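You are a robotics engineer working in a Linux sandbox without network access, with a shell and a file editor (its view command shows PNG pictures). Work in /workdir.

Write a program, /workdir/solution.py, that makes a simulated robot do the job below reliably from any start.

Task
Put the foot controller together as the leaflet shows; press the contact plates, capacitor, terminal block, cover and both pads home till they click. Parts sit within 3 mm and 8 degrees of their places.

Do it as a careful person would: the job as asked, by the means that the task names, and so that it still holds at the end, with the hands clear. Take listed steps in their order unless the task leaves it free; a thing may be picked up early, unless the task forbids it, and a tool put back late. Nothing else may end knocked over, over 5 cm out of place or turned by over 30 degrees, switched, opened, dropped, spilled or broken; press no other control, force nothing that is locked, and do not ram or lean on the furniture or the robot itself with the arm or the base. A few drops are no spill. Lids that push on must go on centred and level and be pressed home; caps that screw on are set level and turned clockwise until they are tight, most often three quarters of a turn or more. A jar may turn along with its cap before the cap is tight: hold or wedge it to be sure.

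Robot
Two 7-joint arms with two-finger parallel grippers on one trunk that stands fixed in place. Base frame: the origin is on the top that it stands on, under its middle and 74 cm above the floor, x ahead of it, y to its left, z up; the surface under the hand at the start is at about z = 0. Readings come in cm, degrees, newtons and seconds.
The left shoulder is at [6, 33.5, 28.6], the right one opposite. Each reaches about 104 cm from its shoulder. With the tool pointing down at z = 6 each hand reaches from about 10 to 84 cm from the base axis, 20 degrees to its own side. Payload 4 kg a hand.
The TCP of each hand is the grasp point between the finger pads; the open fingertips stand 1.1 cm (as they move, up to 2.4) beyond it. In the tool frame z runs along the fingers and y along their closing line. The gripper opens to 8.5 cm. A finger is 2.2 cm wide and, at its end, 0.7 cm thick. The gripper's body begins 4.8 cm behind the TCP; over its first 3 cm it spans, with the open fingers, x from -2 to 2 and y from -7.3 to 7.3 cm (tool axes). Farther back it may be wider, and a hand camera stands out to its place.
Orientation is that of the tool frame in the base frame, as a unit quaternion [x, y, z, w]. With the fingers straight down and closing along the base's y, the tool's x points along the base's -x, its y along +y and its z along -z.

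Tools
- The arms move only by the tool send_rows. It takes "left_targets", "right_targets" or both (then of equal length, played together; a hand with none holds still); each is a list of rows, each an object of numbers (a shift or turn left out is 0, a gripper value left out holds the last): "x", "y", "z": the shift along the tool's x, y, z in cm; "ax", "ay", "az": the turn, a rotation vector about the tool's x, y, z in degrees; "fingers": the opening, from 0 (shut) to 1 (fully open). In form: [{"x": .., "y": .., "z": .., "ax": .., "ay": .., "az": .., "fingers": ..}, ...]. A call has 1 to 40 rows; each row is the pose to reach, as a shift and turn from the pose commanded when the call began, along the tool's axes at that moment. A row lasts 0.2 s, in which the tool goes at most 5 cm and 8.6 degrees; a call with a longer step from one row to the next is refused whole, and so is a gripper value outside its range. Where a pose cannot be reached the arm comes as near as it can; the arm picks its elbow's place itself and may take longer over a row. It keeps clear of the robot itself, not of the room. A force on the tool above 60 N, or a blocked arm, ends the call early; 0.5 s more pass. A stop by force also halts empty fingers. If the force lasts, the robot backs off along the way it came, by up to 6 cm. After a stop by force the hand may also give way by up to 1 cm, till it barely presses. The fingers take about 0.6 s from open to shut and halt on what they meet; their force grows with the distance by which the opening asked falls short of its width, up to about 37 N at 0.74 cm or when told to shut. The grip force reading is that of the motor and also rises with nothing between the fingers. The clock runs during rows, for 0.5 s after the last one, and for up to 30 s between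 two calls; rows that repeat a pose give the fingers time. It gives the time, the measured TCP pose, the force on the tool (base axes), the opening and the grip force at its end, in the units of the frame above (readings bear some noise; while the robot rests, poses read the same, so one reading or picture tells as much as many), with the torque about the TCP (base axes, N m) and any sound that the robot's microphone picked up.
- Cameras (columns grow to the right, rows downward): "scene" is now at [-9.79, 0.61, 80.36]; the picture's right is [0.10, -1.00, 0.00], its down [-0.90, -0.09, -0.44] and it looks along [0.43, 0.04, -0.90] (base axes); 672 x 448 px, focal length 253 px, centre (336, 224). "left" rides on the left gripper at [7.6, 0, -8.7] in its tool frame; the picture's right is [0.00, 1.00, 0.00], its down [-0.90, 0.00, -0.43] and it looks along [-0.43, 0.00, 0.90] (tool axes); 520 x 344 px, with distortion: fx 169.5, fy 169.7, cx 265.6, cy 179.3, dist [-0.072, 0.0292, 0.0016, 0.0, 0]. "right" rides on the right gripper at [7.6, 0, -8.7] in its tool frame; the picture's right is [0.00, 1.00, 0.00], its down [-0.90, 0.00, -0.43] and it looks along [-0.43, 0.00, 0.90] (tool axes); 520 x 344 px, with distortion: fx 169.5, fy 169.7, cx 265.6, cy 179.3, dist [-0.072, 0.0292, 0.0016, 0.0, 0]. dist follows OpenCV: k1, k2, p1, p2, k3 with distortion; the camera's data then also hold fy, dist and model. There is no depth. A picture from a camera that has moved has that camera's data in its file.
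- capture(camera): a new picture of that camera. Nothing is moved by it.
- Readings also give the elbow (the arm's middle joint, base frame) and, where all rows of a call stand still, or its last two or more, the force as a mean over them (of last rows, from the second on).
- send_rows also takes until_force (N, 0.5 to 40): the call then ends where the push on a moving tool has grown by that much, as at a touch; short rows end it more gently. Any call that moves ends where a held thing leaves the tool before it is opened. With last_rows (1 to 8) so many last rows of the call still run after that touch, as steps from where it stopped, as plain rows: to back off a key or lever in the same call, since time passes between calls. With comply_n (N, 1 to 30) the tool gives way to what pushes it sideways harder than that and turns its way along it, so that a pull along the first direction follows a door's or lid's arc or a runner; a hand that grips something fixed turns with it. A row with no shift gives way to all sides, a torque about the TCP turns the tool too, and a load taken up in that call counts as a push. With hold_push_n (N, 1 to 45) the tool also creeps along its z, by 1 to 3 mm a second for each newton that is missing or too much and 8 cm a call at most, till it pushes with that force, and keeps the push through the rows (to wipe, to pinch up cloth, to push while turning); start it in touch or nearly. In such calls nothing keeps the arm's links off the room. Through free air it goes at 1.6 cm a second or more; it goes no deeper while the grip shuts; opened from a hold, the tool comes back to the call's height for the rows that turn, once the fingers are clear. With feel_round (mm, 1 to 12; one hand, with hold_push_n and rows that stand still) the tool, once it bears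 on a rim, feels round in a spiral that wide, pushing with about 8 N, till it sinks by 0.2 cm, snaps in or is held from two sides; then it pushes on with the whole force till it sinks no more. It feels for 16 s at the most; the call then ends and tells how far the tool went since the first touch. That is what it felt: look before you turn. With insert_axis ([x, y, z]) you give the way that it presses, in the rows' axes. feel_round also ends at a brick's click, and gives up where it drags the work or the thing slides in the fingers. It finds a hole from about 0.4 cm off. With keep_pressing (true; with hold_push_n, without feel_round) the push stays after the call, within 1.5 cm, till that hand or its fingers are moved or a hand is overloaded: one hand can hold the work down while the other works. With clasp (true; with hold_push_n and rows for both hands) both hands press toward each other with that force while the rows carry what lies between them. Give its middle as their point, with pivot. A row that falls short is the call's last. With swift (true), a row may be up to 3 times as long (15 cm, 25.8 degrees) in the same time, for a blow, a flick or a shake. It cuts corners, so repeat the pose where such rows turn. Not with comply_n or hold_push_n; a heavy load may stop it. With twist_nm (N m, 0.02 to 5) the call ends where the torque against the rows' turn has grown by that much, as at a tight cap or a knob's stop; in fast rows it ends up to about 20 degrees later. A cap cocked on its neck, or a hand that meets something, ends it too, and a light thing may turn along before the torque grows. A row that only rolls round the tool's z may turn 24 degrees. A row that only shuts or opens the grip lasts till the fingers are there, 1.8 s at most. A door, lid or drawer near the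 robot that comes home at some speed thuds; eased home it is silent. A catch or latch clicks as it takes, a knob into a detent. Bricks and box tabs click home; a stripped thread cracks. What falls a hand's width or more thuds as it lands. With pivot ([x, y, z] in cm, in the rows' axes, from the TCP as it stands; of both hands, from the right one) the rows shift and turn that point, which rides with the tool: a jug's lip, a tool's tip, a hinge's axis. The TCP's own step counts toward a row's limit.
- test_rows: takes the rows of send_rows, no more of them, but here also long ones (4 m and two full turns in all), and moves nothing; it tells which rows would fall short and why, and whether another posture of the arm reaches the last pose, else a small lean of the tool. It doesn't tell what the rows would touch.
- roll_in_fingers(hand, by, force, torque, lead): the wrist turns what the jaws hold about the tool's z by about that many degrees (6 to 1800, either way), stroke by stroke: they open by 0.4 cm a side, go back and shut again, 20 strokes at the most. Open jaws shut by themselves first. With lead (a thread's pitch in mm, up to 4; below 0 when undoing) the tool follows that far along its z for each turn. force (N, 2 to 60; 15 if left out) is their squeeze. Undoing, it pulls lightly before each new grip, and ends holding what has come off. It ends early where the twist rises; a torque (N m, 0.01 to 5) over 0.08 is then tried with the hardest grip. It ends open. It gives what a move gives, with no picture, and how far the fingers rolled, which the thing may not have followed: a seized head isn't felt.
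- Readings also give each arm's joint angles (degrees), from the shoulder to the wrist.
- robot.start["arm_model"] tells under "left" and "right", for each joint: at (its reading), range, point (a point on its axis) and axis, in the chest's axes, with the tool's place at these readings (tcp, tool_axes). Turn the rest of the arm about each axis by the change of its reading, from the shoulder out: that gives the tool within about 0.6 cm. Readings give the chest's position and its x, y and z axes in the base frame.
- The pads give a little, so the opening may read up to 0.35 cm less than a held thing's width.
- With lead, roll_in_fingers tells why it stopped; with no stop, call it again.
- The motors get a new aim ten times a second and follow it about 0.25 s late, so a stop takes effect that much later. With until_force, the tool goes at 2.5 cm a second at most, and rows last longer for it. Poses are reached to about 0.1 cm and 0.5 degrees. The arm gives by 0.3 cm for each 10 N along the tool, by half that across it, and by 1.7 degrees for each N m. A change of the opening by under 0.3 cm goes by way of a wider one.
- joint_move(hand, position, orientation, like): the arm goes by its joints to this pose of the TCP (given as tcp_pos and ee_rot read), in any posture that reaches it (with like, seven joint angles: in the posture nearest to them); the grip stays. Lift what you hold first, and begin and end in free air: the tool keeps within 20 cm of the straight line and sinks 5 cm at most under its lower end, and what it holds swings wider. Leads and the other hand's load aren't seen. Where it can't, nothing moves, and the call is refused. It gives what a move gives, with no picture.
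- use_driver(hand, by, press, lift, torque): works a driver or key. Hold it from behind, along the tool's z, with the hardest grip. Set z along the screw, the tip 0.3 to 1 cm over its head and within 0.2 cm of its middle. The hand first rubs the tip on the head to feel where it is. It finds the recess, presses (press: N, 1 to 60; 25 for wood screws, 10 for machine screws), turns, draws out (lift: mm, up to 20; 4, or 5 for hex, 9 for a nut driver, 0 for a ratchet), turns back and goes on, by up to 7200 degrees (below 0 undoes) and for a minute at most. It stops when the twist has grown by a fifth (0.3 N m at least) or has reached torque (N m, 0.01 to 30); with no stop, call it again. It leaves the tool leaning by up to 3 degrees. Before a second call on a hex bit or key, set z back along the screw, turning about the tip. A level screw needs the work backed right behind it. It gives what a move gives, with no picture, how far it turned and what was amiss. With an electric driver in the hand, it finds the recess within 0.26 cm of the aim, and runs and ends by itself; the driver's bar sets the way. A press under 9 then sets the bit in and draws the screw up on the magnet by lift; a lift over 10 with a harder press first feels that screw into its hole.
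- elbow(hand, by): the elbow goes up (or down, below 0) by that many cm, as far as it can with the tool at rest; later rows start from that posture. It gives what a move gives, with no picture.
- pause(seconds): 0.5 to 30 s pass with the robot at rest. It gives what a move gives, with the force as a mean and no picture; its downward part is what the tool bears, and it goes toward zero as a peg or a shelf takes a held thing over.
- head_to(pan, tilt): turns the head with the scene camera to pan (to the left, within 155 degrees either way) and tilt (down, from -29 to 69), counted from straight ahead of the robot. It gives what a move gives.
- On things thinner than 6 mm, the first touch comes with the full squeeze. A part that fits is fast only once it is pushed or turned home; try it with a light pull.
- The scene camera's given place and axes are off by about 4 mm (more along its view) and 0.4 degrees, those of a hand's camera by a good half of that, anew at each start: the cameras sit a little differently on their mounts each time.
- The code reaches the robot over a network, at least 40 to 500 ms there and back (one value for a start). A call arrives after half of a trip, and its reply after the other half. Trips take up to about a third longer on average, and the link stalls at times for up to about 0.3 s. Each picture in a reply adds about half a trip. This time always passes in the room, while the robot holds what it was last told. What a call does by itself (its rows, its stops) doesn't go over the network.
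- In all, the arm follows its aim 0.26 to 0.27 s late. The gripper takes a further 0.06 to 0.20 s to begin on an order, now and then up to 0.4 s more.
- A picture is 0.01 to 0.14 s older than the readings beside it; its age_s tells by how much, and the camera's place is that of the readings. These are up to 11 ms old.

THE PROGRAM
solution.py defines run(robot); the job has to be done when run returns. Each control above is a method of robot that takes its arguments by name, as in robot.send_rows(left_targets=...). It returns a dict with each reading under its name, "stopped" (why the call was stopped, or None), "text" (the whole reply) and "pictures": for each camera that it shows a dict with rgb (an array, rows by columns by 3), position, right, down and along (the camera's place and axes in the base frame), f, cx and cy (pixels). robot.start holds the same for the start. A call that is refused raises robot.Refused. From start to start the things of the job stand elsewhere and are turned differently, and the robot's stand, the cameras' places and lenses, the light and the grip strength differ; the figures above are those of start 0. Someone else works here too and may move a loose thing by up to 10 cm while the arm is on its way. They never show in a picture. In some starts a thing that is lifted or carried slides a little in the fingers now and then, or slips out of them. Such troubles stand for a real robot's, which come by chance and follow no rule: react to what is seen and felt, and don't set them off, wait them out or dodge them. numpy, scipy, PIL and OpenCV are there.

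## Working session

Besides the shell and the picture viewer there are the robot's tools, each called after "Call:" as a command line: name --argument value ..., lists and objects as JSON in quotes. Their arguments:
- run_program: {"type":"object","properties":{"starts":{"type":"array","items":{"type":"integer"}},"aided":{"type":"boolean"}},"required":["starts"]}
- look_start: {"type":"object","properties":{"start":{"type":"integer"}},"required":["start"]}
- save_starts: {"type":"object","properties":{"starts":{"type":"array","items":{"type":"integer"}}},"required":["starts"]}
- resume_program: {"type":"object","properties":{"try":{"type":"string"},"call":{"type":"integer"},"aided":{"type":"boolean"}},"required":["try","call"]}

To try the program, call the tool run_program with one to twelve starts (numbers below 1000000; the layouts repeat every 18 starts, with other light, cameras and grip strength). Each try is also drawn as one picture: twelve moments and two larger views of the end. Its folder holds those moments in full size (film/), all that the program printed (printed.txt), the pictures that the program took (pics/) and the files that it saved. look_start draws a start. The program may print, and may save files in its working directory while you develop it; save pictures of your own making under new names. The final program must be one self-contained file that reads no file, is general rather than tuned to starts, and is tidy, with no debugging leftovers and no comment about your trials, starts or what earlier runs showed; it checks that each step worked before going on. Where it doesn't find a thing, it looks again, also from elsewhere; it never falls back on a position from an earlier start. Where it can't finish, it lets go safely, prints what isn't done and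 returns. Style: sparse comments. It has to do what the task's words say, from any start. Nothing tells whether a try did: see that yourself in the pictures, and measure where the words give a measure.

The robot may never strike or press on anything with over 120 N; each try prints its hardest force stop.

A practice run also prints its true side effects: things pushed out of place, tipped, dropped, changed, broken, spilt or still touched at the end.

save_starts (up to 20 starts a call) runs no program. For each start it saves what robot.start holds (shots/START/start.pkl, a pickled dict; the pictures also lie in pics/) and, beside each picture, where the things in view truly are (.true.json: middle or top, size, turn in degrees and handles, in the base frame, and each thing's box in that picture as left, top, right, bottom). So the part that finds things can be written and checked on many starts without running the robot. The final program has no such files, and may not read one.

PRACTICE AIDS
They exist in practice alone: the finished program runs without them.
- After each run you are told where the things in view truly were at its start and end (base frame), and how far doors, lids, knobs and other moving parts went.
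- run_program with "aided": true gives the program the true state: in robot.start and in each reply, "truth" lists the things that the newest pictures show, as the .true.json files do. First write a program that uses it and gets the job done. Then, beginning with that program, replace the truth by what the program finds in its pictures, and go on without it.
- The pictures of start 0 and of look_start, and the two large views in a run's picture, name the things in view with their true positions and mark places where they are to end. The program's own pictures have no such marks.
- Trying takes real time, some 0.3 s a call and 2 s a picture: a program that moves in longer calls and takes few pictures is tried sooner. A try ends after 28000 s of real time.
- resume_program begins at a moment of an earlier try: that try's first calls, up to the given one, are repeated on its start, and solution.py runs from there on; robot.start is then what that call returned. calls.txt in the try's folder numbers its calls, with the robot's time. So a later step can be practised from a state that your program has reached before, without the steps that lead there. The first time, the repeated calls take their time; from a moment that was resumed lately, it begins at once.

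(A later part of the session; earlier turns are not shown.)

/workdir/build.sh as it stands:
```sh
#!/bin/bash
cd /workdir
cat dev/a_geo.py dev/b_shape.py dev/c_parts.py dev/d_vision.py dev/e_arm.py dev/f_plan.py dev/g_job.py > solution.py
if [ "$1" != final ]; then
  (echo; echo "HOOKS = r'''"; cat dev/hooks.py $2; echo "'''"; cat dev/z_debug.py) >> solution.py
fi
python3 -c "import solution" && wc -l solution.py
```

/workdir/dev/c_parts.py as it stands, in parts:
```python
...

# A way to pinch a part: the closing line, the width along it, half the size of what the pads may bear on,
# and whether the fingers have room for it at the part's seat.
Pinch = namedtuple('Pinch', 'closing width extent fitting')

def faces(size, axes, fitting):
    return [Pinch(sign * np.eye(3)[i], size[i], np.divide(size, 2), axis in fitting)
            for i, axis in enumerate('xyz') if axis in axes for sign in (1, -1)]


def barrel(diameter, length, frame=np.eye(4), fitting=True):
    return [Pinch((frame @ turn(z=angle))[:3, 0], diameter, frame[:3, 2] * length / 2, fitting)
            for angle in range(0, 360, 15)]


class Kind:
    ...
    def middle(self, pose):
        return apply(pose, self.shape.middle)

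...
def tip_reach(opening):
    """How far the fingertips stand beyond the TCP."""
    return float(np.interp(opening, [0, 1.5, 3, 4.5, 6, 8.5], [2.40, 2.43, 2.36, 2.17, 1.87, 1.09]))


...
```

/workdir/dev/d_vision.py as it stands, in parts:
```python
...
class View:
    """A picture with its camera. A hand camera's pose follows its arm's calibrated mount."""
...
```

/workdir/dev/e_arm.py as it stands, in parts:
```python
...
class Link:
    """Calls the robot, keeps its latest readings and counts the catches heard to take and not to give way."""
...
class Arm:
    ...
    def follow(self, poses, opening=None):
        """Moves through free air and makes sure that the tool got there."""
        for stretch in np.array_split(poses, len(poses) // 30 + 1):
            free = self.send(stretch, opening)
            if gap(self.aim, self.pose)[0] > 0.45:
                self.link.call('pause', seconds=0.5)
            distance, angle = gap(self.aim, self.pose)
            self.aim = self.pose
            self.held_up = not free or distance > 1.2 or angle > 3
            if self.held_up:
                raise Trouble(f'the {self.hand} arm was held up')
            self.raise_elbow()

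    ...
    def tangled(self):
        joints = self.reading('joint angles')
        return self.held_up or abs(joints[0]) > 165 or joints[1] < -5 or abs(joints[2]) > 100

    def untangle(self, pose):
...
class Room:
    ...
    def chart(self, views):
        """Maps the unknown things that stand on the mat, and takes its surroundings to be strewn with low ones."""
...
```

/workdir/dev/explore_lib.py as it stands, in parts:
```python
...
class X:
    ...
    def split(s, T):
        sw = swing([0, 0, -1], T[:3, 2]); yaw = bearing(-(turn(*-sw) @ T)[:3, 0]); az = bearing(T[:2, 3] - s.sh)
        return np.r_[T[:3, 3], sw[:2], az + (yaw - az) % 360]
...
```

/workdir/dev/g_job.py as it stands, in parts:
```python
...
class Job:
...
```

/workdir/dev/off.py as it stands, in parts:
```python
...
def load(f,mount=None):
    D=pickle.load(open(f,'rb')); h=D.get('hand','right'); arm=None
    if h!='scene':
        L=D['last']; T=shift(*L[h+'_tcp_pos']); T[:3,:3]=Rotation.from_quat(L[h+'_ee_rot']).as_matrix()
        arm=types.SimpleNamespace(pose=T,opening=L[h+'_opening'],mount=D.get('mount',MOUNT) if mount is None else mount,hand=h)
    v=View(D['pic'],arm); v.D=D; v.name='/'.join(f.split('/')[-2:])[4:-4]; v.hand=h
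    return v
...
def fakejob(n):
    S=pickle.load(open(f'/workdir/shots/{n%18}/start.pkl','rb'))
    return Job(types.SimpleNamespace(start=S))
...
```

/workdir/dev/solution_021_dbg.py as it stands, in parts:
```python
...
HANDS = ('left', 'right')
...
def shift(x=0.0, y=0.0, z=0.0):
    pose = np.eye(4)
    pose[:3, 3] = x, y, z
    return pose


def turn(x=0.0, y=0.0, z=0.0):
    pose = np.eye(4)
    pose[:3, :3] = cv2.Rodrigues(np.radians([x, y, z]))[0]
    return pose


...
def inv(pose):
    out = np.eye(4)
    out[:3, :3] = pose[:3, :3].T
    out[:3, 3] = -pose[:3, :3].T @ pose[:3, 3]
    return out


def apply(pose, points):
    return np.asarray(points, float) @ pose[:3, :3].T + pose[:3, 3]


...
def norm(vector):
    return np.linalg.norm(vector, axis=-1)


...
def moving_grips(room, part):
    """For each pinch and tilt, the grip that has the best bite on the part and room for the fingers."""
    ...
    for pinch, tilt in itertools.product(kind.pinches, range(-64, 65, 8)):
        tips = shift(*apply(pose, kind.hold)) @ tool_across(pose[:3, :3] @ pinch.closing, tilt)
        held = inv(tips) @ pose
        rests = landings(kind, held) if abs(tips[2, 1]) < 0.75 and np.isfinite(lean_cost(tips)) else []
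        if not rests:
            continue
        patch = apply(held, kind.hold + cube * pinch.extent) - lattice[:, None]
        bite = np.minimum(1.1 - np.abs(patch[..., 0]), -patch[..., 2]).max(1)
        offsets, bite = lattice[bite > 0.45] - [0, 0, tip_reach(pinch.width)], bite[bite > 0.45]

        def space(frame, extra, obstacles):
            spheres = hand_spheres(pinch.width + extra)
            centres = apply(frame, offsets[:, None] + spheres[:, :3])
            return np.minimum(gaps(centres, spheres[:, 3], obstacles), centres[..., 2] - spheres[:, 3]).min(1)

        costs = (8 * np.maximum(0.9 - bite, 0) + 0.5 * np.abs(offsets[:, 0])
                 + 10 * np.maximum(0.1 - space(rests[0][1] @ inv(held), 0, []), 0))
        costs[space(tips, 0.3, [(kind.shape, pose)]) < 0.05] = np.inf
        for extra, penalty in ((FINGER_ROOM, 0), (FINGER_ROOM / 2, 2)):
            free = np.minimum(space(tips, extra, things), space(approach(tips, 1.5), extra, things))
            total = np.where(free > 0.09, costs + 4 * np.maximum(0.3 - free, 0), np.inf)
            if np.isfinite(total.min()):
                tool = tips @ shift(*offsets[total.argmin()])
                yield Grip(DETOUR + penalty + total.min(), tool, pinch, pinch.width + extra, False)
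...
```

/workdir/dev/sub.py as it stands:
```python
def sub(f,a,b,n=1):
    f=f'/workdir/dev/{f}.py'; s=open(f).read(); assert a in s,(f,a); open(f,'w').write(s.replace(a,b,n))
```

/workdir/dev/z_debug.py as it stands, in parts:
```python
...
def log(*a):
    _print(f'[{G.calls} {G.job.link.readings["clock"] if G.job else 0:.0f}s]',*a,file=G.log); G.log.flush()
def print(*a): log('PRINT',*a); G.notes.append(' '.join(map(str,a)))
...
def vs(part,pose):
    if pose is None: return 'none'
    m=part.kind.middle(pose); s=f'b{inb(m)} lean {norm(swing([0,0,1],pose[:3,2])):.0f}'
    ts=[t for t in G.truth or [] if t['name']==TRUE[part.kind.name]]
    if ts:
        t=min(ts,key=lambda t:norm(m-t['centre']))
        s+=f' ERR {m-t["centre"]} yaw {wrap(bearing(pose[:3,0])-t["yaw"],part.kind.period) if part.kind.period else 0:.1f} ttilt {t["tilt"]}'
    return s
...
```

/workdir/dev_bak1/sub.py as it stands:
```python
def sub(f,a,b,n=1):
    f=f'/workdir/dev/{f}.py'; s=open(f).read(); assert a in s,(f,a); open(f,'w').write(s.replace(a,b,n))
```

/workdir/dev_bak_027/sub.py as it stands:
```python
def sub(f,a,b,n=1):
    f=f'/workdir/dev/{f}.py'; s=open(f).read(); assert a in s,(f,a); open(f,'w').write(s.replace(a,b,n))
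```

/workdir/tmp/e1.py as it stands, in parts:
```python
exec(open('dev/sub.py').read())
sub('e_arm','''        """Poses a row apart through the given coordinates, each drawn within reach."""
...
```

Call:
run_program --starts '[317,318,319,320,321,322]' --aided true

```text
start 317: the program ran to its end; ended at 2078 s after 972 calls; force stops 0; side effects: none; picture: runs/031_start317/film.png
truly, at the start (base frame, cm): porcelain block middle [53.1, 61.9, 1.3], turned 135.0 degrees; carbon rod middle [75.3, 52.0, 1.4], turned -136.0 degrees; carbon rod middle [79.1, 48.9, 1.4], turned -135.0 degrees; porcelain plate middle [45.9, 47.6, 0.4], turned 72.0 degrees; return spring middle [65.7, 49.7, 1.1], turned 105.0 degrees; plunger middle [62.5, 26.3, 1.7], turned -152.0 degrees; contact plate middle [61.0, 68.1, 1.1], turned 138.0 degrees; contact plate middle [68.4, 37.0, 1.1], turned 82.0 degrees; capacitor middle [59.6, 51.3, 1.0], turned -142.0 degrees; controller cover middle [39.6, 29.0, 2.0], turned -26.0 degrees; toe pad middle [29.3, 22.6, 0.6], turned 77.0 degrees; heel pad middle [50.5, 17.0, 0.6], turned 5.0 degrees; armature middle [36.6, 1.4, 6.7], turned -135.0 degrees; stud sleeve middle [31.5, -3.7, 4.5], turned -135.0 degrees; stud sleeve middle [27.4, -7.8, 4.5], turned -135.0 degrees; oil ring middle [33.2, 9.3, 0.4], turned -135.0 degrees
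truly, at the end (base frame, cm): plunger middle [52.1, 35.9, 3.2], turned -133.0 degrees; capacitor middle [54.1, 33.8, 1.7], turned 45.0 degrees; controller cover middle [55.4, 39.3, 3.1], turned -135.0 degrees; toe pad middle [52.1, 35.9, 4.7], turned 1.0 degrees; heel pad middle [56.5, 40.4, 4.9], turned 45.0 degrees; stud sleeve middle [31.5, -3.7, 4.5], turned -135.0 degrees; stud sleeve middle [27.4, -7.8, 4.5], turned -135.0 degrees; motor leaflet middle [31.7, -31.0, 13.3], turned -135.0 degrees; armature middle [36.6, 1.4, 6.7], turned -135.0 degrees; bronze bush middle [24.0, 0.1, 0.9], turned -135.0 degrees; bronze bush middle [20.1, -3.8, 0.9], turned -135.0 degrees; oil ring middle [28.4, 4.5, 0.4], turned -135.0 degrees; studded end bell middle [16.9, 6.4, 6.0], turned -135.0 degrees; field ring middle [25.7, 14.6, 2.6], turned -135.0 degrees; thrust collar middle [19.4, -12.3, 0.4], turned -135.0 degrees; oil ring middle [33.2, 9.3, 0.4], turned -135.0 degrees
done 13 cpu 593 | contact p a catch does not hold | contact p the fingers missed it | capacitor a catch does not hold | heel pad it does not go in | The foot controller is assembled.

start 318: the program ran to its end; ended at 4976 s after 2363 calls; force stops 0; side effects: none; picture: runs/031_start318/film.png
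truly, at the start (base frame, cm): porcelain block middle [23.9, 33.6, 1.3], turned -48.0 degrees; carbon rod middle [31.4, 40.5, 1.4], turned -90.0 degrees; carbon rod middle [36.4, 40.5, 1.4], turned -90.0 degrees; porcelain plate middle [39.2, 23.7, 0.4], turned -173.0 degrees; return spring middle [15.3, 3.8, 1.1], turned -98.0 degrees; plunger middle [36.7, -6.7, 1.7], turned -80.0 degrees; contact plate middle [41.4, 32.3, 1.1], turned 120.0 degrees; contact plate middle [48.3, 16.4, 1.1], turned -117.0 degrees; capacitor middle [9.7, 21.6, 1.0], turned 111.0 degrees; terminal block middle [25.6, 2.6, 0.9], turned -16.0 degrees; controller cover middle [16.9, -7.8, 2.0], turned 13.0 degrees; toe pad middle [41.5, 7.3, 0.6], turned -59.0 degrees; heel pad middle [44.7, -13.9, 0.6], turned -17.0 degrees; folded blue t-shirt middle [23.6, 58.5, 3.1], turned -89.0 degrees; folded blue t-shirt middle [23.9, 58.9, 1.0], turned -91.0 degrees; armature middle [39.9, -23.1, 6.7], turned -90.0 degrees
truly, at the end (base frame, cm): plunger middle [37.4, 17.0, 1.7], turned 83.0 degrees; controller cover middle [26.4, 17.0, 3.1], turned -90.0 degrees; toe pad middle [38.4, 9.8, 1.8], turned -151.0 degrees; heel pad middle [26.4, 18.5, 4.9], turned 90.0 degrees; top end bell middle [24.9, -65.0, 2.5], turned -90.0 degrees; folded blue t-shirt middle [23.6, 58.5, 3.1], turned -89.0 degrees; folded blue t-shirt middle [23.9, 58.9, 1.0], turned -91.0 degrees; red sock middle [27.1, 81.2, 0.7], its own corners (two of the hem, then the upper outer ends) [[13.7, 93.8, 1.5], [22.5, 74.3, 0.3], [44.6, 72.9, 0.8], [44.5, 80.4, 1.3]], the middle of its top edge [25.3, 83.5, 0.5], 100% lying open; red sock middle [27.1, 81.3, 0.2], its own corners (two of the hem, then the upper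 outer ends) [[13.6, 94.1, 0.5], [22.5, 74.3, 0.1], [44.7, 72.9, 0.2], [44.6, 80.6, 0.2]], the middle of its top edge [25.2, 83.6, 0.1], 100% lying open; new gear middle [24.4, -89.5, 0.8], turned -90.0 degrees; scrap tray middle [37.4, -88.5, 1.1], turned -88.0 degrees
done 10 cpu 1089 | es not go in | plunger it does not go in | plunger it does not go in | plunger it does not go in | plunger it does not go in | plunger it does not go in | FAILED plunger | toe pad a catch does not hold | toe pad a catch does not hold | toe pad a catch does not hold | toe pad a catch does not hold | FAILED toe pad | The foot controller is assembled.

start 319: the program ran to its end; ended at 1879 s after 1000 calls; force stops 0; side effects: none; picture: runs/031_start319/film.png
truly, at the start (base frame, cm): porcelain block middle [38.7, 22.7, 1.3], turned -163.0 degrees; carbon rod middle [31.4, 35.5, 1.4], turned -90.0 degrees; carbon rod middle [36.4, 35.5, 1.4], turned -90.0 degrees; porcelain plate middle [4.7, 15.6, 0.4], turned 128.0 degrees; return spring middle [47.2, 26.7, 1.1], turned 56.0 degrees; plunger middle [15.5, 0.1, 1.7], turned 44.0 degrees; contact plate middle [42.3, 30.3, 1.1], turned -74.0 degrees; contact plate middle [39.8, 15.7, 1.1], turned 94.0 degrees; capacitor middle [18.2, 19.2, 1.0], turned -134.0 degrees; terminal block middle [46.6, 34.4, 0.9], turned -166.0 degrees; controller cover middle [27.6, -12.0, 2.0], turned 112.0 degrees; toe pad middle [48.4, -9.3, 0.6], turned 153.0 degrees; heel pad middle [42.2, 2.6, 0.6], turned 11.0 degrees; controller base middle [26.4, 12.0, 1.3], turned -90.0 degrees; controller leaflet middle [60.1, 16.1, 13.3], turned -90.0 degrees; folded blue t-shirt middle [23.6, 53.5, 3.1], turned -89.0 degrees
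truly, at the end (base frame, cm): porcelain block middle [26.4, 15.2, 2.0], turned -90.0 degrees; plunger middle [26.3, 7.2, 3.2], turned -11.0 degrees; capacitor middle [29.3, 7.1, 1.7], turned 90.0 degrees; terminal block middle [23.5, 7.1, 1.6], turned -90.0 degrees; controller cover middle [26.4, 11.9, 3.1], turned -90.0 degrees; toe pad middle [26.3, 7.2, 4.7], turned -12.0 degrees; heel pad middle [26.4, 13.4, 4.9], turned 90.0 degrees; top end bell middle [24.9, -70.0, 2.5], turned -90.0 degrees; folded blue t-shirt middle [23.6, 53.5, 3.1], turned -89.0 degrees; red sock middle [27.1, 76.2, 0.7], its own corners (two of the hem, then the upper outer ends) [[13.8, 88.8, 1.5], [22.6, 69.3, 0.3], [44.6, 67.9, 0.8], [44.6, 75.4, 1.3]], the middle of its top edge [25.3, 78.4, 0.5], 100% lying open; red sock middle [27.1, 76.3, 0.2], its own corners (two of the hem, then the upper outer ends) [[13.6, 89.1, 0.5], [22.5, 69.3, 0.1], [44.7, 67.9, 0.2], [44.6, 75.6, 0.2]], the middle of its top edge [25.3, 78.6, 0.1], 100% lying open; folded blue t-shirt middle [23.9, 53.9, 1.0], turned -91.0 degrees; thrust collar middle [37.4, -50.0, 0.4], turned -90.0 degrees; bronze bush middle [31.9, -43.5, 0.9], turned -90.0 degrees; stud sleeve middle [39.9, -41.1, 4.5], turned -90.0 degrees; new gear middle [24.4, -94.5, 0.8], turned -90.0 degrees
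done 13 cpu 433 | porcelain it slipped out | toe pad it slipped out | toe pad a catch does not hold | toe pad it does not go in | The foot controller is assembled.

start 320: the program ran to its end; ended at 988 s after 543 calls; force stops 0; side effects: none; picture: runs/031_start320/film.png
truly, at the start (base frame, cm): porcelain block middle [8.8, 9.4, 1.3], turned 64.0 degrees; carbon rod middle [26.4, 35.5, 1.4], turned -90.0 degrees; carbon rod middle [31.4, 35.5, 1.4], turned -90.0 degrees; porcelain plate middle [9.0, 22.1, 0.4], turned -28.0 degrees; return spring middle [15.4, 23.2, 1.1], turned -34.0 degrees; plunger middle [39.4, 23.9, 1.7], turned 19.0 degrees; contact plate middle [37.0, 2.7, 1.1], turned 108.0 degrees; contact plate middle [34.4, 29.0, 1.1], turned -170.0 degrees; capacitor middle [26.3, 26.3, 1.0], turned 97.0 degrees; terminal block middle [39.5, -6.8, 0.9], turned -102.0 degrees; controller cover middle [20.6, -9.6, 2.0], turned -141.0 degrees; toe pad middle [35.0, -16.0, 0.6], turned 148.0 degrees; heel pad middle [38.6, 11.6, 0.6], turned 155.0 degrees; controller leaflet middle [54.6, 9.4, 13.3], turned -93.0 degrees; controller base middle [21.4, 12.0, 1.3], turned -90.0 degrees; folded blue t-shirt middle [18.6, 53.5, 3.1], turned -89.0 degrees
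truly, at the end (base frame, cm): porcelain block middle [21.4, 15.2, 2.0], turned 90.0 degrees; carbon rod middle [20.1, 15.1, 1.9], turned 90.0 degrees; carbon rod middle [22.7, 15.2, 1.9], turned 90.0 degrees; porcelain plate middle [21.5, 15.1, 2.9], turned 90.0 degrees; plunger middle [21.5, 7.2, 3.2], turned -112.0 degrees; contact plate middle [21.4, 18.6, 2.4], turned 90.0 degrees; controller cover middle [21.4, 12.0, 3.1], turned -90.0 degrees; toe pad middle [21.5, 7.2, 4.7], turned 155.0 degrees; heel pad middle [21.4, 13.5, 4.9], turned -90.0 degrees; top end bell middle [19.9, -70.0, 2.5], turned -90.0 degrees; red sock middle [22.1, 76.2, 0.7], its own corners (two of the hem, then the upper outer ends) [[8.7, 88.8, 1.5], [17.5, 69.3, 0.3], [39.6, 67.9, 0.8], [39.5, 75.4, 1.3]], the middle of its top edge [20.3, 78.4, 0.5], 100% lying open; red sock middle [22.1, 76.3, 0.2], its own corners (two of the hem, then the upper outer ends) [[8.6, 89.1, 0.5], [17.5, 69.3, 0.1], [39.7, 67.9, 0.2], [39.6, 75.6, 0.2]], the middle of its top edge [20.2, 78.6, 0.1], 100% lying open; folded blue t-shirt middle [18.6, 53.5, 3.1], turned -89.0 degrees; folded blue t-shirt middle [18.9, 53.9, 1.0], turned -91.0 degrees; thrust collar middle [32.4, -50.0, 0.4], turned -90.0 degrees; motor leaflet middle [54.3, -54.5, 13.3], turned -90.0 degrees
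done 13 cpu 164 | plunger it is not where it was | The foot controller is assembled.

start 321: the program ran to its end; ended at 1502 s after 692 calls; force stops 0; side effects: none; picture: runs/031_start321/film.png
truly, at the start (base frame, cm): porcelain block middle [23.0, 35.4, 1.3], turned -79.0 degrees; carbon rod middle [31.4, 35.5, 1.4], turned -90.0 degrees; carbon rod middle [36.4, 35.5, 1.4], turned -90.0 degrees; porcelain plate middle [43.1, 7.9, 0.4], turned -174.0 degrees; return spring middle [17.1, 28.9, 1.1], turned -79.0 degrees; plunger middle [32.1, -14.9, 1.7], turned 66.0 degrees; contact plate middle [11.7, 7.8, 1.1], turned -124.0 degrees; contact plate middle [17.7, 33.8, 1.1], turned 4.0 degrees; capacitor middle [43.0, 27.9, 1.0], turned -122.0 degrees; terminal block middle [28.6, -8.2, 0.9], turned -6.0 degrees; controller cover middle [13.8, -12.9, 2.0], turned -14.0 degrees; toe pad middle [15.7, 2.4, 0.6], turned 161.0 degrees; heel pad middle [39.0, -19.3, 0.6], turned -99.0 degrees; controller leaflet middle [59.8, 6.9, 13.3], turned -91.0 degrees; controller base middle [26.4, 12.0, 1.3], turned -90.0 degrees; armature middle [39.9, -28.1, 6.7], turned -90.0 degrees
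truly, at the end (base frame, cm): plunger middle [26.4, 7.2, 3.2], turned 38.0 degrees; terminal block middle [23.5, 7.2, 1.6], turned 90.0 degrees; controller cover middle [26.4, 12.0, 3.1], turned -90.0 degrees; toe pad middle [26.4, 7.2, 4.7], turned 151.0 degrees; heel pad middle [26.4, 13.5, 4.9], turned -90.0 degrees; top end bell middle [24.9, -70.0, 2.5], turned -90.0 degrees; folded blue t-shirt middle [23.6, 53.5, 3.1], turned -89.0 degrees; red sock middle [27.1, 76.2, 0.7], its own corners (two of the hem, then the upper outer ends) [[13.7, 88.8, 1.5], [22.5, 69.3, 0.3], [44.6, 67.9, 0.8], [44.5, 75.4, 1.3]], the middle of its top edge [25.3, 78.5, 0.5], 100% lying open; red sock middle [27.1, 76.3, 0.2], its own corners (two of the hem, then the upper outer ends) [[13.6, 89.1, 0.5], [22.5, 69.3, 0.1], [44.7, 67.9, 0.2], [44.6, 75.6, 0.2]], the middle of its top edge [25.2, 78.6, 0.1], 100% lying open; folded blue t-shirt middle [23.9, 53.9, 1.0], turned -91.0 degrees; bronze bush middle [31.9, -43.5, 0.9], turned -90.0 degrees; stud sleeve middle [39.9, -41.1, 4.5], turned -90.0 degrees; new gear middle [24.4, -94.5, 0.8], turned -90.0 degrees; motor leaflet middle [59.3, -54.5, 13.3], turned -90.0 degrees; scrap tray middle [37.4, -93.5, 1.1], turned -88.0 degrees; studded end bell middle [22.4, -38.5, 6.0], turned -90.0 degrees
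done 13 cpu 184 | terminal  a catch does not hold | The foot controller is assembled.

start 322: the program ran to its end; ended at 2260 s after 1421 calls; force stops 0; side effects: none; picture: runs/031_start322/film.png
truly, at the start (base frame, cm): porcelain block middle [35.2, 25.8, 1.3], turned -22.0 degrees; carbon rod middle [31.4, 35.5, 1.4], turned -90.0 degrees; carbon rod middle [36.4, 35.5, 1.4], turned -90.0 degrees; porcelain plate middle [47.4, 40.3, 0.4], turned -163.0 degrees; return spring middle [39.7, -9.8, 1.1], turned -3.0 degrees; plunger middle [42.1, 16.3, 1.7], turned -46.0 degrees; contact plate middle [7.9, 20.3, 1.1], turned -71.0 degrees; contact plate middle [36.0, 14.6, 1.1], turned 88.0 degrees; capacitor middle [20.0, 31.3, 1.0], turned -134.0 degrees; terminal block middle [41.0, -5.6, 0.9], turned -38.0 degrees; controller cover middle [23.2, -7.4, 2.0], turned -26.0 degrees; toe pad middle [37.0, -17.1, 0.6], turned 79.0 degrees; heel pad middle [48.2, -21.9, 0.6], turned -79.0 degrees; controller leaflet middle [60.4, 12.1, 13.3], turned -88.0 degrees; folded blue t-shirt middle [23.6, 53.5, 3.1], turned -89.0 degrees; controller base middle [26.4, 12.0, 1.3], turned -90.0 degrees
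truly, at the end (base frame, cm): porcelain block middle [26.4, 15.2, 2.0], turned 90.0 degrees; porcelain plate middle [26.3, 15.3, 2.9], turned -90.0 degrees; return spring middle [37.4, 4.0, 1.1], turned 86.0 degrees; plunger middle [26.3, 7.3, 2.8], turned -33.0 degrees; contact plate middle [26.3, 18.6, 2.4], turned -90.0 degrees; contact plate middle [26.4, 11.8, 2.4], turned 90.0 degrees; capacitor middle [29.3, 7.2, 1.7], turned -90.0 degrees; terminal block middle [23.5, 7.1, 1.6], turned 90.0 degrees; controller cover middle [26.4, 12.0, 3.1], turned -90.0 degrees; toe pad middle [26.3, 7.3, 4.5], turned 163.0 degrees; heel pad middle [26.4, 13.5, 4.9], turned -90.0 degrees; top end bell middle [24.9, -70.0, 2.5], turned -90.0 degrees; folded blue t-shirt middle [23.6, 53.5, 3.1], turned -89.0 degrees; red sock middle [27.1, 76.2, 0.7], its own corners (two of the hem, then the upper outer ends) [[13.8, 88.8, 1.5], [22.6, 69.3, 0.3], [44.6, 67.9, 0.8], [44.6, 75.4, 1.3]], the middle of its top edge [25.3, 78.4, 0.5], 100% lying open; red sock middle [27.1, 76.3, 0.2], its own corners (two of the hem, then the upper outer ends) [[13.6, 89.1, 0.5], [22.5, 69.3, 0.1], [44.7, 67.9, 0.2], [44.6, 75.6, 0.2]], the middle of its top edge [25.3, 78.6, 0.1], 100% lying open; folded blue t-shirt middle [23.9, 53.9, 1.0], turned -91.0 degrees
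done 10 cpu 442 | capacitor a catch does not hold | terminal  the right arm was held up | FAILED spring | plunger it is nowhere to be seen | FAILED plunger | toe pad a catch does not hold | toe pad it is nowhere to be seen | FAILED toe pad | The foot controller is assembled.
```

```bash
cd /workdir; for d in runs/031_*; do echo -n "${d##*/} drops: $(grep -c DROP $d/log.txt) low $(grep -c LOWELBOW $d/log.txt) leant $(grep -c leant $d/log.txt) unt $(grep -c untangle $d/log.txt); "; done; echo; sed -n '/close_look spring/,$p' runs/031_start318/log.txt | grep -vE "elbow|pick $|probe False|carry  open" | head -30 | cut -c1-140; echo; sed -n '/close_look spring/,$p' runs/031_start322/log.txt | grep -vE "elbow|pick $|probe False|carry  open" | head -34 | cut -c1-140; grep -B4 -A1 "TROUBLE the right arm was held" runs/031_start322/log.txt | cut -c1-250
```

```text
031_start317 drops: 8 low 16 leant 0 unt 0; 031_start318 drops: 6 low 20 leant 0 unt 11; 031_start319 drops: 5 low 11 leant 0 unt 1; 031_start320 drops: 4 low 10 leant 0 unt 0; 031_start321 drops: 8 low 4 leant 0 unt 0; 031_start322 drops: 4 low 16 leant 0 unt 0; 
[355 658s] close_look spring 0.81 v60 b[ 13.29 -11.23   1.08] lean 0 ERR [-0.12 -0.09 -0.03] yaw 0.0 ttilt 0
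[356 658s] choose right cost 0.3 w 1.6 o 2.8 fit True lean 0>0 up 1
[362 671s] DROP spring
[366 676s] let_go b[ 6.27 -1.84  1.08] lean 
[379 695s] study spring 0.56 v64 b[ 6.22 -0.92  1.43] lean 88 ERR [-0.02  0.08 -0.07] yaw 0.0 ttilt 90
[405 744s]   LOWELBOW 43.94
[415 756s] study spring 0.41 v73 b[-32.21  -9.94   1.16] lean 23
[416 769s]   EXTRA {'right hand out of reach, approached as far as the arm can': 'row 10 (row 10: the arm would meet the other arm; short by
[418 771s]   EXTRA {'right hand out of reach, approached as far as the arm can': 'row 2 (row 2: the arm would meet the other arm; short by 1
[419 786s] untangle [-58.7, 12.1, 2.0, 84.8, -0.5, 83.0, 0.6]
[434 813s] study spring 0.30 v76 b[-31.84   1.13   1.26] lean 51 ERR [ 2.   38.15 -0.24] yaw 0.0 ttilt 90
[449 846s] study spring 0.28 v79 b[-31.79   3.79   0.97] lean 60 ERR [ 4.67 38.1  -0.53] yaw 0.0 ttilt 90
[462 876s] study spring 0.20 v82 b[44.21  6.29  0.77] lean 132 ERR [  7.21 -37.9   -0.73] yaw 0.0 ttilt 90
[462 876s] choose TROUBLE no hand can take it
[462 876s] PRINT spring no hand can take it
[465 895s] let_go b[ 6.22 -0.92  1.43] lean 
[483 937s] study spring 0.59 v85 b[ 6.27 -0.91  1.37] lean 90 ERR [-0.01  0.04 -0.13] yaw 0.0 ttilt 90
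[509 986s]   LOWELBOW 42.93
[519 998s] study spring 0.44 v94 b[-32.22 -11.99   1.06] lean 56 ERR [-11.11  38.52  -0.44] yaw 0.0 ttilt 90
[520 1011s]   EXTRA {'right hand out of reach, approached as far as the arm can': 'row 9 (row 9: the arm would meet the other arm; short by 
[522 1013s]   EXTRA {'right hand out of reach, approached as far as the arm can': 'row 2 (row 2: the arm would meet the other arm; short by 
[523 1020s] untangle [-59.0, 12.0, 1.5, 84.8, -0.3, 83.1, 0.6]
[538 1048s] study spring 0.25 v97 b[-31.74   1.58   1.15] lean 61 ERR [ 2.46 38.05 -0.35] yaw 0.0 ttilt 90
[553 1085s] study spring 0.23 v100 b[-32.01 -11.16   1.08] lean 0 ERR [-10.29  38.31  -0.42] yaw 0.0 ttilt 90
[553 1085s] choose TROUBLE no hand can take it
[553 1085s] PRINT spring no hand can take it
[557 1110s] let_go b[ 6.27 -0.91  1.37] lean 
[573 1145s] study spring 0.55 v103 b[ 6.25 -0.95  1.39] lean 88 ERR [-0.05  0.05 -0.11] yaw 0.0 ttilt 90
[599 1195s]   LOWELBOW 43.32
[609 1207s] study spring 0.41 v112 b[-32.33 -11.95   0.96] lean 51 ERR [-11.07  38.63  -0.54] yaw 0.0 ttilt 90

[534 1067s] close_look spring 0.96 v84 b[21.83 13.37  1.08] lean 0 ERR [ 0.06 -0.04 -0.03] yaw 0.0 ttilt 0
[535 1067s]   TEST right hand would fall short: row 15, 16, 17, 18, 19, 20 (row 15: the arm would meet the robot's body; short by 0.6 cm and
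[536 1067s]   TEST right hand would fall short: row 22, 23, 24, 25, 26, 27 (row 22: the arm would meet the robot's body; short by 2.4 cm and
[537 1067s]   TEST right hand would fall short: row 20, 21, 22, 23, 24, 25 (row 20: the arm would meet the robot's body; short by 1.2 cm and
[538 1067s]   TEST right hand would fall short: row 15, 16, 17, 18, 19 (row 15: the arm would meet the robot's body; short by 2.8 cm and 4.0
[539 1067s]   TEST right hand would fall short: row 15, 16, 17, 18, 19 (row 15: the arm would meet the robot's body; short by 2.5 cm and 5.0
[540 1067s]   TEST right hand would fall short: row 15, 16, 17, 18, 19 (row 15: the arm would meet the robot's body; short by 2.1 cm and 6.0
[541 1067s]   TEST right hand would fall short: row 23, 24, 25, 26, 27 (row 23: the arm would meet the robot's body; short by 1.9 cm and 6.0
[542 1067s]   TEST right hand would fall short: row 25, 26, 27, 28, 29 (row 25: the arm would meet the robot's body; short by 1.7 cm and 7.0
[543 1067s]   TEST right hand would fall short: row 24, 25, 26, 27, 28, 29 (row 24: the arm would meet the robot's body; short by 2.3 cm and
[544 1067s]   TEST right hand would fall short: row 29, 30, 31, 32, 33 (row 29: the arm would meet the robot's body; short by 1.4 cm and 7.0
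[545 1067s]   TEST right hand would fall short: row 12, 13, 14, 15, 16, 17, 18, 19, 20, 21, 22, 23, 24, 25, 26, 27, 28, 29, 30, 31 (row 12: 
[546 1067s]   TEST right hand would fall short: row 33, 34, 35, 36, 37 (row 33: the arm would meet the robot's body; short by 1.6 cm and 9.0
[547 1067s]   TEST right hand would fall short: row 12, 13, 14, 15, 16, 17, 18, 19, 20, 21, 22, 23, 24, 25, 26, 27, 28, 29, 30, 31, 32, 33 (
[548 1067s]   TEST right hand would fall short: row 19, 20, 21 (row 19: the arm would meet the robot's body; short by 1.6 cm and 10.0 degree
[549 1067s]   TEST right hand would fall short: row 12, 13, 14, 15, 16, 17, 18, 19, 20, 21, 22, 23, 24, 25, 26, 27, 28, 29, 30, 31, 32, 33, 
[550 1067s]   TEST right hand would fall short: row 15, 16, 17, 18, 19 (row 15: joint 6, 7 at its end (1 is at the shoulder); short by 0.6 c
[551 1067s] choose right cost 8.0 w 1.6 o 2.8 fit False lean 0>0 up 1
[560 1100s] probe True [-0.03 -0.01  1.  ]
[564 1104s]   TEST right hand would fall short: row 8, 9, 10, 11, 12, 13, 14, 15 (row 8: joint 7 at its end (1 is at the shoulder); short by
[565 1104s]   TEST right hand would fall short: row 8, 9, 10, 11, 12, 13, 14, 15, 16, 17 (row 8: joint 7 at its end (1 is at the shoulder); 
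[566 1104s]   TEST right hand would fall short: row 8, 9, 10, 11, 12, 13 (row 8: joint 7 at its end (1 is at the shoulder); short by 0.0 cm 
[567 1104s]   TEST right hand would fall short: row 8, 9, 10, 11 (row 8: joint 7 at its end (1 is at the shoulder); short by 0.0 cm and 3.0 
[568 1104s]   TEST right hand would fall short: row 9 (row 9: joint 6, 7 at its end (1 is at the shoulder); short by 0.2 cm and 10.0 degrees
[569 1104s]   TEST right hand would fall short: row 10, 11, 12, 13, 14, 15, 16, 17 (row 10: joint 7 at its end (1 is at the shoulder); short
[570 1104s]   TEST right hand would fall short: row 10, 11, 12, 13, 14, 15, 16, 17, 18, 19 (row 10: joint 7 at its end (1 is at the shoulder
[571 1104s]   TEST right hand would fall short: row 8, 9, 10, 11, 12, 13, 14, 15, 16, 17, 18, 19 (row 8: joint 7 at its end (1 is at the sho
[572 1104s]   TEST right hand would fall short: row 11, 12, 13, 14, 15 (row 11: joint 6, 7 at its end (1 is at the shoulder); short by 0.4 c
[573 1104s]   TEST right hand would fall short: row 9, 10, 11, 12, 13, 14, 15, 16, 17 (row 9: joint 6, 7 at its end (1 is at the shoulder); 
[575 1110s]   LOWELBOW 43.83
[587 1126s] study spring 0.83 v88 b[ 7.98 11.01  1.08] lean 0 ERR [ 0.    0.01 -0.03] yaw 0.0 ttilt 0
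[588 1126s]   TEST right hand would fall short: row 29, 30, 31, 32, 33 (row 29: the arm would meet the robot's body; short by 1.6 cm and 8.0
[589 1126s]   TEST right hand would fall short: row 29, 30, 31, 32, 33 (row 29: the arm would meet the robot's body; short by 1.9 cm and 7.0
[590 1126s]   TEST right hand would fall short: row 29, 30, 31, 32, 33 (row 29: the arm would meet the robot's body; short by 1.3 cm and 8.0
[470 973s]   elbow [ -7  64 -58 139  -9 -23  87] [ 28  43  -4 140  59 -47   9] 48>59 [0.06 0.11] 4.0s  
[473 978s] probe False [-0.07  0.06  0.05]
[474 979s] pick 
[476 986s]   EXTRA {'right hand out of reach, approached as far as the arm can': 'row 9 (row 9: joint 7 at its end (1 is at the shoulder); short by 0.4 cm and 5.0 degrees)'}
[477 988s] carry TROUBLE the right arm was held up
[477 988s] PRINT terminal  the right arm was held up
[479 991s]   EXTRA {'right hand out of reach, approached as far as the arm can': 'row 3 (row 3: joint 7 at its end (1 is at the shoulder); short by 2.0 cm and 0.0 degrees)'}
[480 992s] carry TROUBLE the right arm was held up
[481 998s]   LOWELBOW 42.77
```

```bash
cd /workdir; python3 - <<'E'
import glob,re,collections,numpy as np,pickle
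good=collections.defaultdict(list); bad=collections.defaultdict(list)
for d in glob.glob('/workdir/runs/02[1-9]_*')+glob.glob('/workdir/runs/031_*'):
    try: L=open(d+'/log.txt').read()
    except: continue
    for m in re.finditer(r'study ([a-z ]+) ([-\d.]+) v\d+ b\[[^]]*\] lean \d+( ERR \[([^]]*)\])?',L):
        e=np.linalg.norm(np.array(m[4].split(),float)) if m[4] else 9
        (good if e<.6 else bad)[m[1]].append((float(m[2]),round(float(e),1)) if e>=.6 else float(m[2]))
for k in good: print(k,len(good[k]),sorted(good[k])[:5],'| bad',sorted(bad[k])[-4:])
for f in sorted(glob.glob('/workdir/runs/031_start322/v*.pkl'))[72:90:3]:
    D=pickle.load(open(f,'rb')); L=D['last']; h=D['hand']; print(f[-40:-20],h,np.round(L[h+'_joint angles']).astype(int))
E
grep -h LOWELBOW runs/031_*/log.txt | awk '{print $NF}' | sort -n | head -8 | tr '\n' ' '
cat > tmp/t45.py <<'E'
exec(open('dev/off.py').read())
f=glob.glob('runs/031_start318/v083_*')[0]; D=pickle.load(open(f,'rb')); job=fakejob(318); room=job.room; room.base=D['base']; room.leaflet=D['leaflet']; i=D['index']
for j,(p,T) in enumerate(zip(job.parts,D['poses'])): p.pose=T; p.seated=j<i
part=job.parts[i]; pose=part.pose; print(apply(inv(room.base),part.kind.middle(pose)),(inv(room.base)@pose)[:3,2])
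pivot=shift(*part.kind.middle(pose))
for skew in (0,20,-20,40,-40):
    part.pose=pivot@turn(z=skew)@inv(pivot)@pose; t=time.time(); g=list(moving_grips(room,part)); print(skew,len(g),sorted((round(float(x.cost),1),x.pinch.width) for x in g)[:3],round(time.time()-t))
E
python3 tmp/t45.py
```

```text
porcelain plate 10 [0.89, 0.97, 0.98, 0.99, 0.99] | bad []
carbon rod 9 [0.82, 0.84, 0.94, 0.95, 0.98] | bad [(0.59, 11.3)]
contact plate 34 [0.62, 0.66, 0.68, 0.73, 0.73] | bad [(0.4, 17.6), (0.43, 27.3), (0.53, 49.6), (0.94, 9.0)]
spring 41 [0.52, 0.52, 0.53, 0.53, 0.54] | bad [(0.43, 40.3), (0.43, 42.7), (0.44, 40.1), (0.45, 40.2)]
toe pad 26 [0.89, 0.93, 0.93, 0.93, 0.95] | bad [(1.03, 9.0), (1.04, 9.0)]
porcelain block 9 [0.73, 0.74, 0.78, 0.83, 0.88] | bad []
cover 4 [0.86, 0.92, 0.94, 0.98] | bad []
capacitor 18 [0.81, 0.82, 0.82, 0.82, 0.85] | bad [(0.97, 9.0)]
plunger 21 [0.45, 0.71, 0.85, 0.86, 0.87] | bad [(0.04, 16.7)]
heel pad 22 [0.64, 0.8, 0.83, 0.85, 0.86] | bad [(0.9, 9.0), (1.03, 9.0)]
terminal block 13 [0.69, 0.78, 0.8, 0.85, 0.88] | bad []
rt322/v073_terminal- right [ 49  31  17 118 -16  32  24]
1_start322/v076_term right [ 58  34 -13 107  11  41 -17]
1_start322/v079_term right [  94   68   88  100  112  -85 -176]
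31_start322/v082_ter right [  56   40    8   98  172  -43 -173]
r/runs/031_start322/ right [  76   49   66  113  125  -57 -175]
/runs/031_start322/v right [ 65  40  26  96 158 -50 -44]
28.54 32.66 33.19 34.69 34.72 34.72 36.4 37.08 [ 6.225 -0.919  1.428] [-0.968  0.248  0.041]
0 0 [] 8
20 0 [] 8
-20 0 [] 8
40 0 [] 8
-40 0 [] 8
```

```bash
cd /workdir && python3 - <<'E'
exec(open('dev/sub.py').read())
sub('e_arm',"or abs(joints[2]) > 100\n","or abs(joints[2]) > 100 or joints[5] < 0\n")
sub('e_arm',"len(poses) // 30 + 1","len(poses) // 18 + 1")
sub('c_parts',"""# A way to pinch a part: the closing line, the width along it, half the size of what the pads may bear on,
# and whether the fingers have room for it at the part's seat.
Pinch = namedtuple('Pinch', 'closing width extent fitting')""","""# A way to pinch a part: the closing line, the width along it, half the size of what the pads may bear on,
# how far they must at least reach over that, and whether the fingers have room for it at the part's seat.
Pinch = namedtuple('Pinch', 'closing width extent bite fitting')""")
sub('c_parts',"np.divide(size, 2), axis in fitting)","np.divide(size, 2), 0.2, axis in fitting)")
sub('c_parts',"frame[:3, 2] * length / 2, fitting)","frame[:3, 2] * length / 2, -0.25, fitting)")
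sub('f_plan',"""lattice[bite > 0.45] - [0, 0, tip_reach(pinch.width)], bite[bite > 0.45]""","""lattice[bite > pinch.bite] - [0, 0, tip_reach(pinch.width)], bite[bite > pinch.bite]""")
sub('f_plan',"""(8 * np.maximum(0.9 - bite, 0) + 0.5""","""(8 * np.maximum(0.9 - bite, 0) + 25 * (bite < 0.45) + 0.5""")
E
sed -i 's/for skew in (0,20,-20,40,-40)/for skew in (0,)/' tmp/t45.py; python3 tmp/t45.py; sed -i 's/v083_/v101_/' tmp/t45.py; python3 tmp/t45.py
```

```text
[ 6.225 -0.919  1.428] [-0.968  0.248  0.041]
0 8 [(42.3, 1.6), (42.6, 1.6), (42.9, 1.6)] 17
[ 6.267 -0.912  1.375] [-0.955  0.297 -0.008]
0 2 [(44.2, 1.6), (44.5, 1.6)] 17
```

```bash
cd /workdir; cat > dev/h_resume.py <<'E'
RUN,LAST='031_start318',62
import glob,types
_linit=Link.__init__
def linit(s,robot):
    _linit(s,robot)
    S=pickle.load(open(f'/workdir/shots/{int(RUN.split("start")[1])%18}/start.pkl','rb'))
    for k in('arm_model','chest position'): s.readings.setdefault(k,S[k])
Link.__init__=linit
def prepare(s):
    Ds=[(f,pickle.load(open(f,'rb'))) for f in sorted(glob.glob(f'/workdir/runs/{RUN}/v*.pkl'))[:LAST]]; vs=[]
    for f,D in Ds:
        if D['hand']!='scene':
            s.arm=s.arms[HANDS.index(D['hand'])]; s.arm.mount=D['mount']; s.arm.calibrated=True
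    for f,D in Ds:
        h=D['hand']; L=D['last']; arm=None
        if h!='scene':
            T=shift(*L[h+'_tcp_pos']); T[:3,:3]=Rotation.from_quat(L[h+'_ee_rot']).as_matrix()
            arm=types.SimpleNamespace(pose=T,opening=L[h+'_opening'],mount=s.arms[HANDS.index(h)].mount)
        if '_x_' in f: vs.append(View(D['pic'],arm)); E=D
    s.room.base,s.room.leaflet=D['base'],D['leaflet']
    for p,T in zip(s.parts,E['poses']): p.pose=T
    s.room.chart(vs)
    for j,(p,T) in enumerate(zip(s.parts,D['poses'])): p.pose=T; p.seated=j<D['index']
    s.parts[D['index']].astray=True; s.link.catches=sum(p.seated and p.kind.clicks for p in s.parts)
Job.prepare=prepare
_fit=Job.fit
Job.fit=lambda s,p:None if p.seated else _fit(s,p)
E
./build.sh dbg dev/h_resume.py
```

```text
1680 solution.py
```

Call:
resume_program --try "031_start318" --call 366 --aided true

```text
start 318: the program ran to its end; ended at 4252 s after 1610 calls; force stops 0; side effects: none; picture: runs/032_start318/film.png
truly, at the start (base frame, cm): porcelain block middle [23.9, 33.6, 1.3], turned -48.0 degrees; carbon rod middle [31.4, 40.5, 1.4], turned -90.0 degrees; carbon rod middle [36.4, 40.5, 1.4], turned -90.0 degrees; porcelain plate middle [39.2, 23.7, 0.4], turned -173.0 degrees; return spring middle [15.3, 3.8, 1.1], turned -98.0 degrees; plunger middle [36.7, -6.7, 1.7], turned -80.0 degrees; contact plate middle [41.4, 32.3, 1.1], turned 120.0 degrees; contact plate middle [48.3, 16.4, 1.1], turned -117.0 degrees; capacitor middle [9.7, 21.6, 1.0], turned 111.0 degrees; terminal block middle [25.6, 2.6, 0.9], turned -16.0 degrees; controller cover middle [16.9, -7.8, 2.0], turned 13.0 degrees; toe pad middle [41.5, 7.3, 0.6], turned -59.0 degrees; heel pad middle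 [44.7, -13.9, 0.6], turned -17.0 degrees; folded blue t-shirt middle [23.6, 58.5, 3.1], turned -89.0 degrees; folded blue t-shirt middle [23.9, 58.9, 1.0], turned -91.0 degrees; armature middle [39.9, -23.1, 6.7], turned -90.0 degrees
truly, at the end (base frame, cm): porcelain block middle [26.4, 20.2, 2.0], turned -90.0 degrees; porcelain plate middle [26.5, 20.2, 2.9], turned -90.0 degrees; plunger middle [36.7, -6.7, 1.7], turned -80.0 degrees; contact plate middle [26.4, 23.6, 2.4], turned 90.0 degrees; contact plate middle [26.4, 16.8, 2.4], turned -90.0 degrees; capacitor middle [29.2, 12.2, 1.7], turned -90.0 degrees; terminal block middle [23.4, 12.2, 1.7], turned -89.0 degrees; controller cover middle [16.9, -7.8, 2.0], turned 13.0 degrees; toe pad middle [41.5, 7.3, 0.6], turned -59.0 degrees; heel pad middle [44.7, -13.9, 0.6], turned -17.0 degrees; top end bell middle [24.9, -65.0, 2.5], turned -90.0 degrees; folded blue t-shirt middle [23.6, 58.5, 3.1], turned -89.0 degrees; folded blue t-shirt middle [23.9, 58.9, 1.0], turned -91.0 degrees; red sock middle [27.1, 81.2, 0.7], its own corners (two of the hem, then the upper outer ends) [[13.7, 93.8, 1.5], [22.5, 74.3, 0.3], [44.6, 72.9, 0.8], [44.5, 80.4, 1.3]], the middle of its top edge [25.3, 83.5, 0.5], 100% lying open; red sock middle [27.1, 81.3, 0.2], its own corners (two of the hem, then the upper outer ends) [[13.6, 94.1, 0.5], [22.5, 74.3, 0.1], [44.7, 72.9, 0.2], [44.6, 80.6, 0.2]], the middle of its top edge [25.2, 83.6, 0.1], 100% lying open; new gear middle [24.4, -89.5, 0.8], turned -90.0 degrees
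done 8 cpu 910 | ld up. | The spring: the right arm was held up. | The spring: the right arm was held up. | The spring: the right arm was held up. | The spring: the right arm was held up. | The spring: the right arm was held up. | The spring: the fingers met something. | Stopped: the spring could not be fitted. Not fitted: spring, plunger, cover, heel pad, toe pad.
```

```bash
cd /workdir && grep -vE "elbow|pick $|probe False" runs/032_start318/log.txt | head -24 | cut -c1-140
```

```text
[14 697s] study spring 0.54 v3 b[ 6.24 -0.94  1.42] lean 88 ERR [-0.04  0.06 -0.08] yaw 0.0 ttilt 90
[41 749s]   LOWELBOW 43.08
[52 761s] study spring 0.38 v12 b[-32.1   -6.8    0.62] lean 139
[75 816s] study spring 0.29 v15 b[-31.81   1.32   1.25] lean 128 ERR [ 2.19 38.12 -0.25] yaw 0.0 ttilt 90
[92 852s] study spring 0.28 v18 b[-31.68   3.92   1.13] lean 59 ERR [ 4.79 37.99 -0.37] yaw 0.0 ttilt 90
[110 891s] study spring 0.22 v21 b[-31.97   2.37   1.22] lean 131 ERR [ 3.24 38.28 -0.28] yaw 0.0 ttilt 90
[113 924s] choose right cost 69.4 w 2.2 o 3.4 fit False lean 56>4 up 0
[122 944s] pick TROUBLE the fingers missed it
[122 944s] PRINT The spring: the fingers missed it.
[125 949s] let_go b[ 6.24 -0.94  1.42] lean 
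[140 971s] study spring 0.57 v25 b[6.58 0.24 1.42] lean 87 ERR [ 0.04  0.03 -0.08] yaw 0.0 ttilt 90
[167 1019s]   LOWELBOW 42.97
[178 1032s] study spring 0.41 v34 b[-32.07 -10.19   0.82] lean 107 ERR [-10.41  38.67  -0.68] yaw 0.0 ttilt 90
[179 1044s]   EXTRA {'right hand out of reach, approached as far as the arm can': 'row 10 (row 10: the arm would meet the other arm; short b
[181 1046s]   EXTRA {'right hand out of reach, approached as far as the arm can': 'row 2 (row 2: the arm would meet the other arm; short by 
[182 1054s] untangle [-59.0, 12.0, 1.6, 84.9, -0.3, 83.0, 0.6]
[199 1080s] study spring 0.28 v37 b[-31.72   3.94   1.15] lean 125 ERR [ 3.72 38.33 -0.35] yaw 0.0 ttilt 90
[214 1113s] study spring 0.27 v40 b[-31.93   3.67   0.9 ] lean 57 ERR [ 3.44 38.54 -0.6 ] yaw 0.0 ttilt 90
[229 1146s] study spring 0.17 v43 b[-32.04  -1.34   1.22] lean 120 ERR [-1.56 38.65 -0.28] yaw 0.0 ttilt 90
[234 1183s]   TEST right hand would fall short: row 17, 18, 19, 20, 21 (row 17: joint 6 at its end (1 is at the shoulder); short by 3.4 cm a
[235 1183s]   TEST right hand would fall short: row 18, 19, 20 (row 18: joint 6 at its end (1 is at the shoulder); short by 4.8 cm and 8.0 d
[236 1183s] choose right cost 57.1 w 1.6 o 2.2 fit False lean 28>63 up 1
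[240 1197s]   EXTRA {'right hand out of reach, approached as far as the arm can': 'row 5 (row 5: joint 6 at its end (1 is at the shoulder); 
[241 1198s] pick TROUBLE the right arm was held up
```

```bash
cd /workdir && grep -E "choose|pick T|study spring 0.[5-9]" runs/032_start318/log.txt | tail -n +5 | cut -c1-100 | head -12; awk -F'[][ ]' '$2>=229 && $2<=243' runs/032_start318/log.txt | cut -c1-210
```

```text
[236 1183s] choose right cost 57.1 w 1.6 o 2.2 fit False lean 28>63 up 1
[241 1198s] pick TROUBLE the right arm was held up
[266 1245s] study spring 0.56 v46 b[6.59 0.24 1.35] lean 88 ERR [ 0.04  0.02 -0.15] yaw 0.0 ttilt 90
[366 1473s] choose right cost 57.5 w 1.6 o 2.2 fit False lean 28>64 up 1
[371 1487s] pick TROUBLE the right arm was held up
[397 1535s] study spring 0.55 v67 b[6.56 0.23 1.39] lean 86 ERR [ 0.03  0.05 -0.11] yaw 0.0 ttilt 90
[497 1766s] choose right cost 56.4 w 1.6 o 2.2 fit False lean 28>62 up 1
[502 1780s] pick TROUBLE the right arm was held up
[527 1828s] study spring 0.54 v88 b[6.56 0.22 1.41] lean 87 ERR [ 0.01  0.05 -0.09] yaw 0.0 ttilt 90
[610 2007s] choose right cost 56.6 w 1.6 o 2.2 fit False lean 28>62 up 1
[615 2021s] pick TROUBLE the right arm was held up
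[641 2072s] study spring 0.52 v106 b[6.57 0.23 1.42] lean 87 ERR [ 0.02  0.04 -0.08] yaw 0.0 ttilt 9
[229 1146s] study spring 0.17 v43 b[-32.04  -1.34   1.22] lean 120 ERR [-1.56 38.65 -0.28] yaw 0.0 ttilt 90
[231 1179s]   elbow [ -9  10  44  89  -7  83 -88] [ -9  10  44  89  -7  83 -88] 70>70 [0.02 0.25] 1.0s  
[233 1183s]   elbow [-31  13  37  85  -7  83   9] [-31  13  37  86  -7  83   9] 70>70 [0.02 0.28] 1.0s  
[234 1183s]   TEST right hand would fall short: row 17, 18, 19, 20, 21 (row 17: joint 6 at its end (1 is at the shoulder); short by 3.4 cm and 6.0 degrees; another posture of the arm reaches the last pose)
[235 1183s]   TEST right hand would fall short: row 18, 19, 20 (row 18: joint 6 at its end (1 is at the shoulder); short by 4.8 cm and 8.0 degrees; another posture of the arm reaches the last pose)
[236 1183s] choose right cost 57.1 w 1.6 o 2.2 fit False lean 28>63 up 1
[239 1194s]   elbow [ 37  28 -49  75  26 107 -42] [ 49  23 -27  76  19 104 -33] 66>68 [0.06 0.13] 1.8s  
[240 1197s]   EXTRA {'right hand out of reach, approached as far as the arm can': 'row 5 (row 5: joint 6 at its end (1 is at the shoulder); short by 2.4 cm and 4.0 degrees)'}
[241 1198s] pick TROUBLE the right arm was held up
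[241 1198s] PRINT The spring: the right arm was held up.
```

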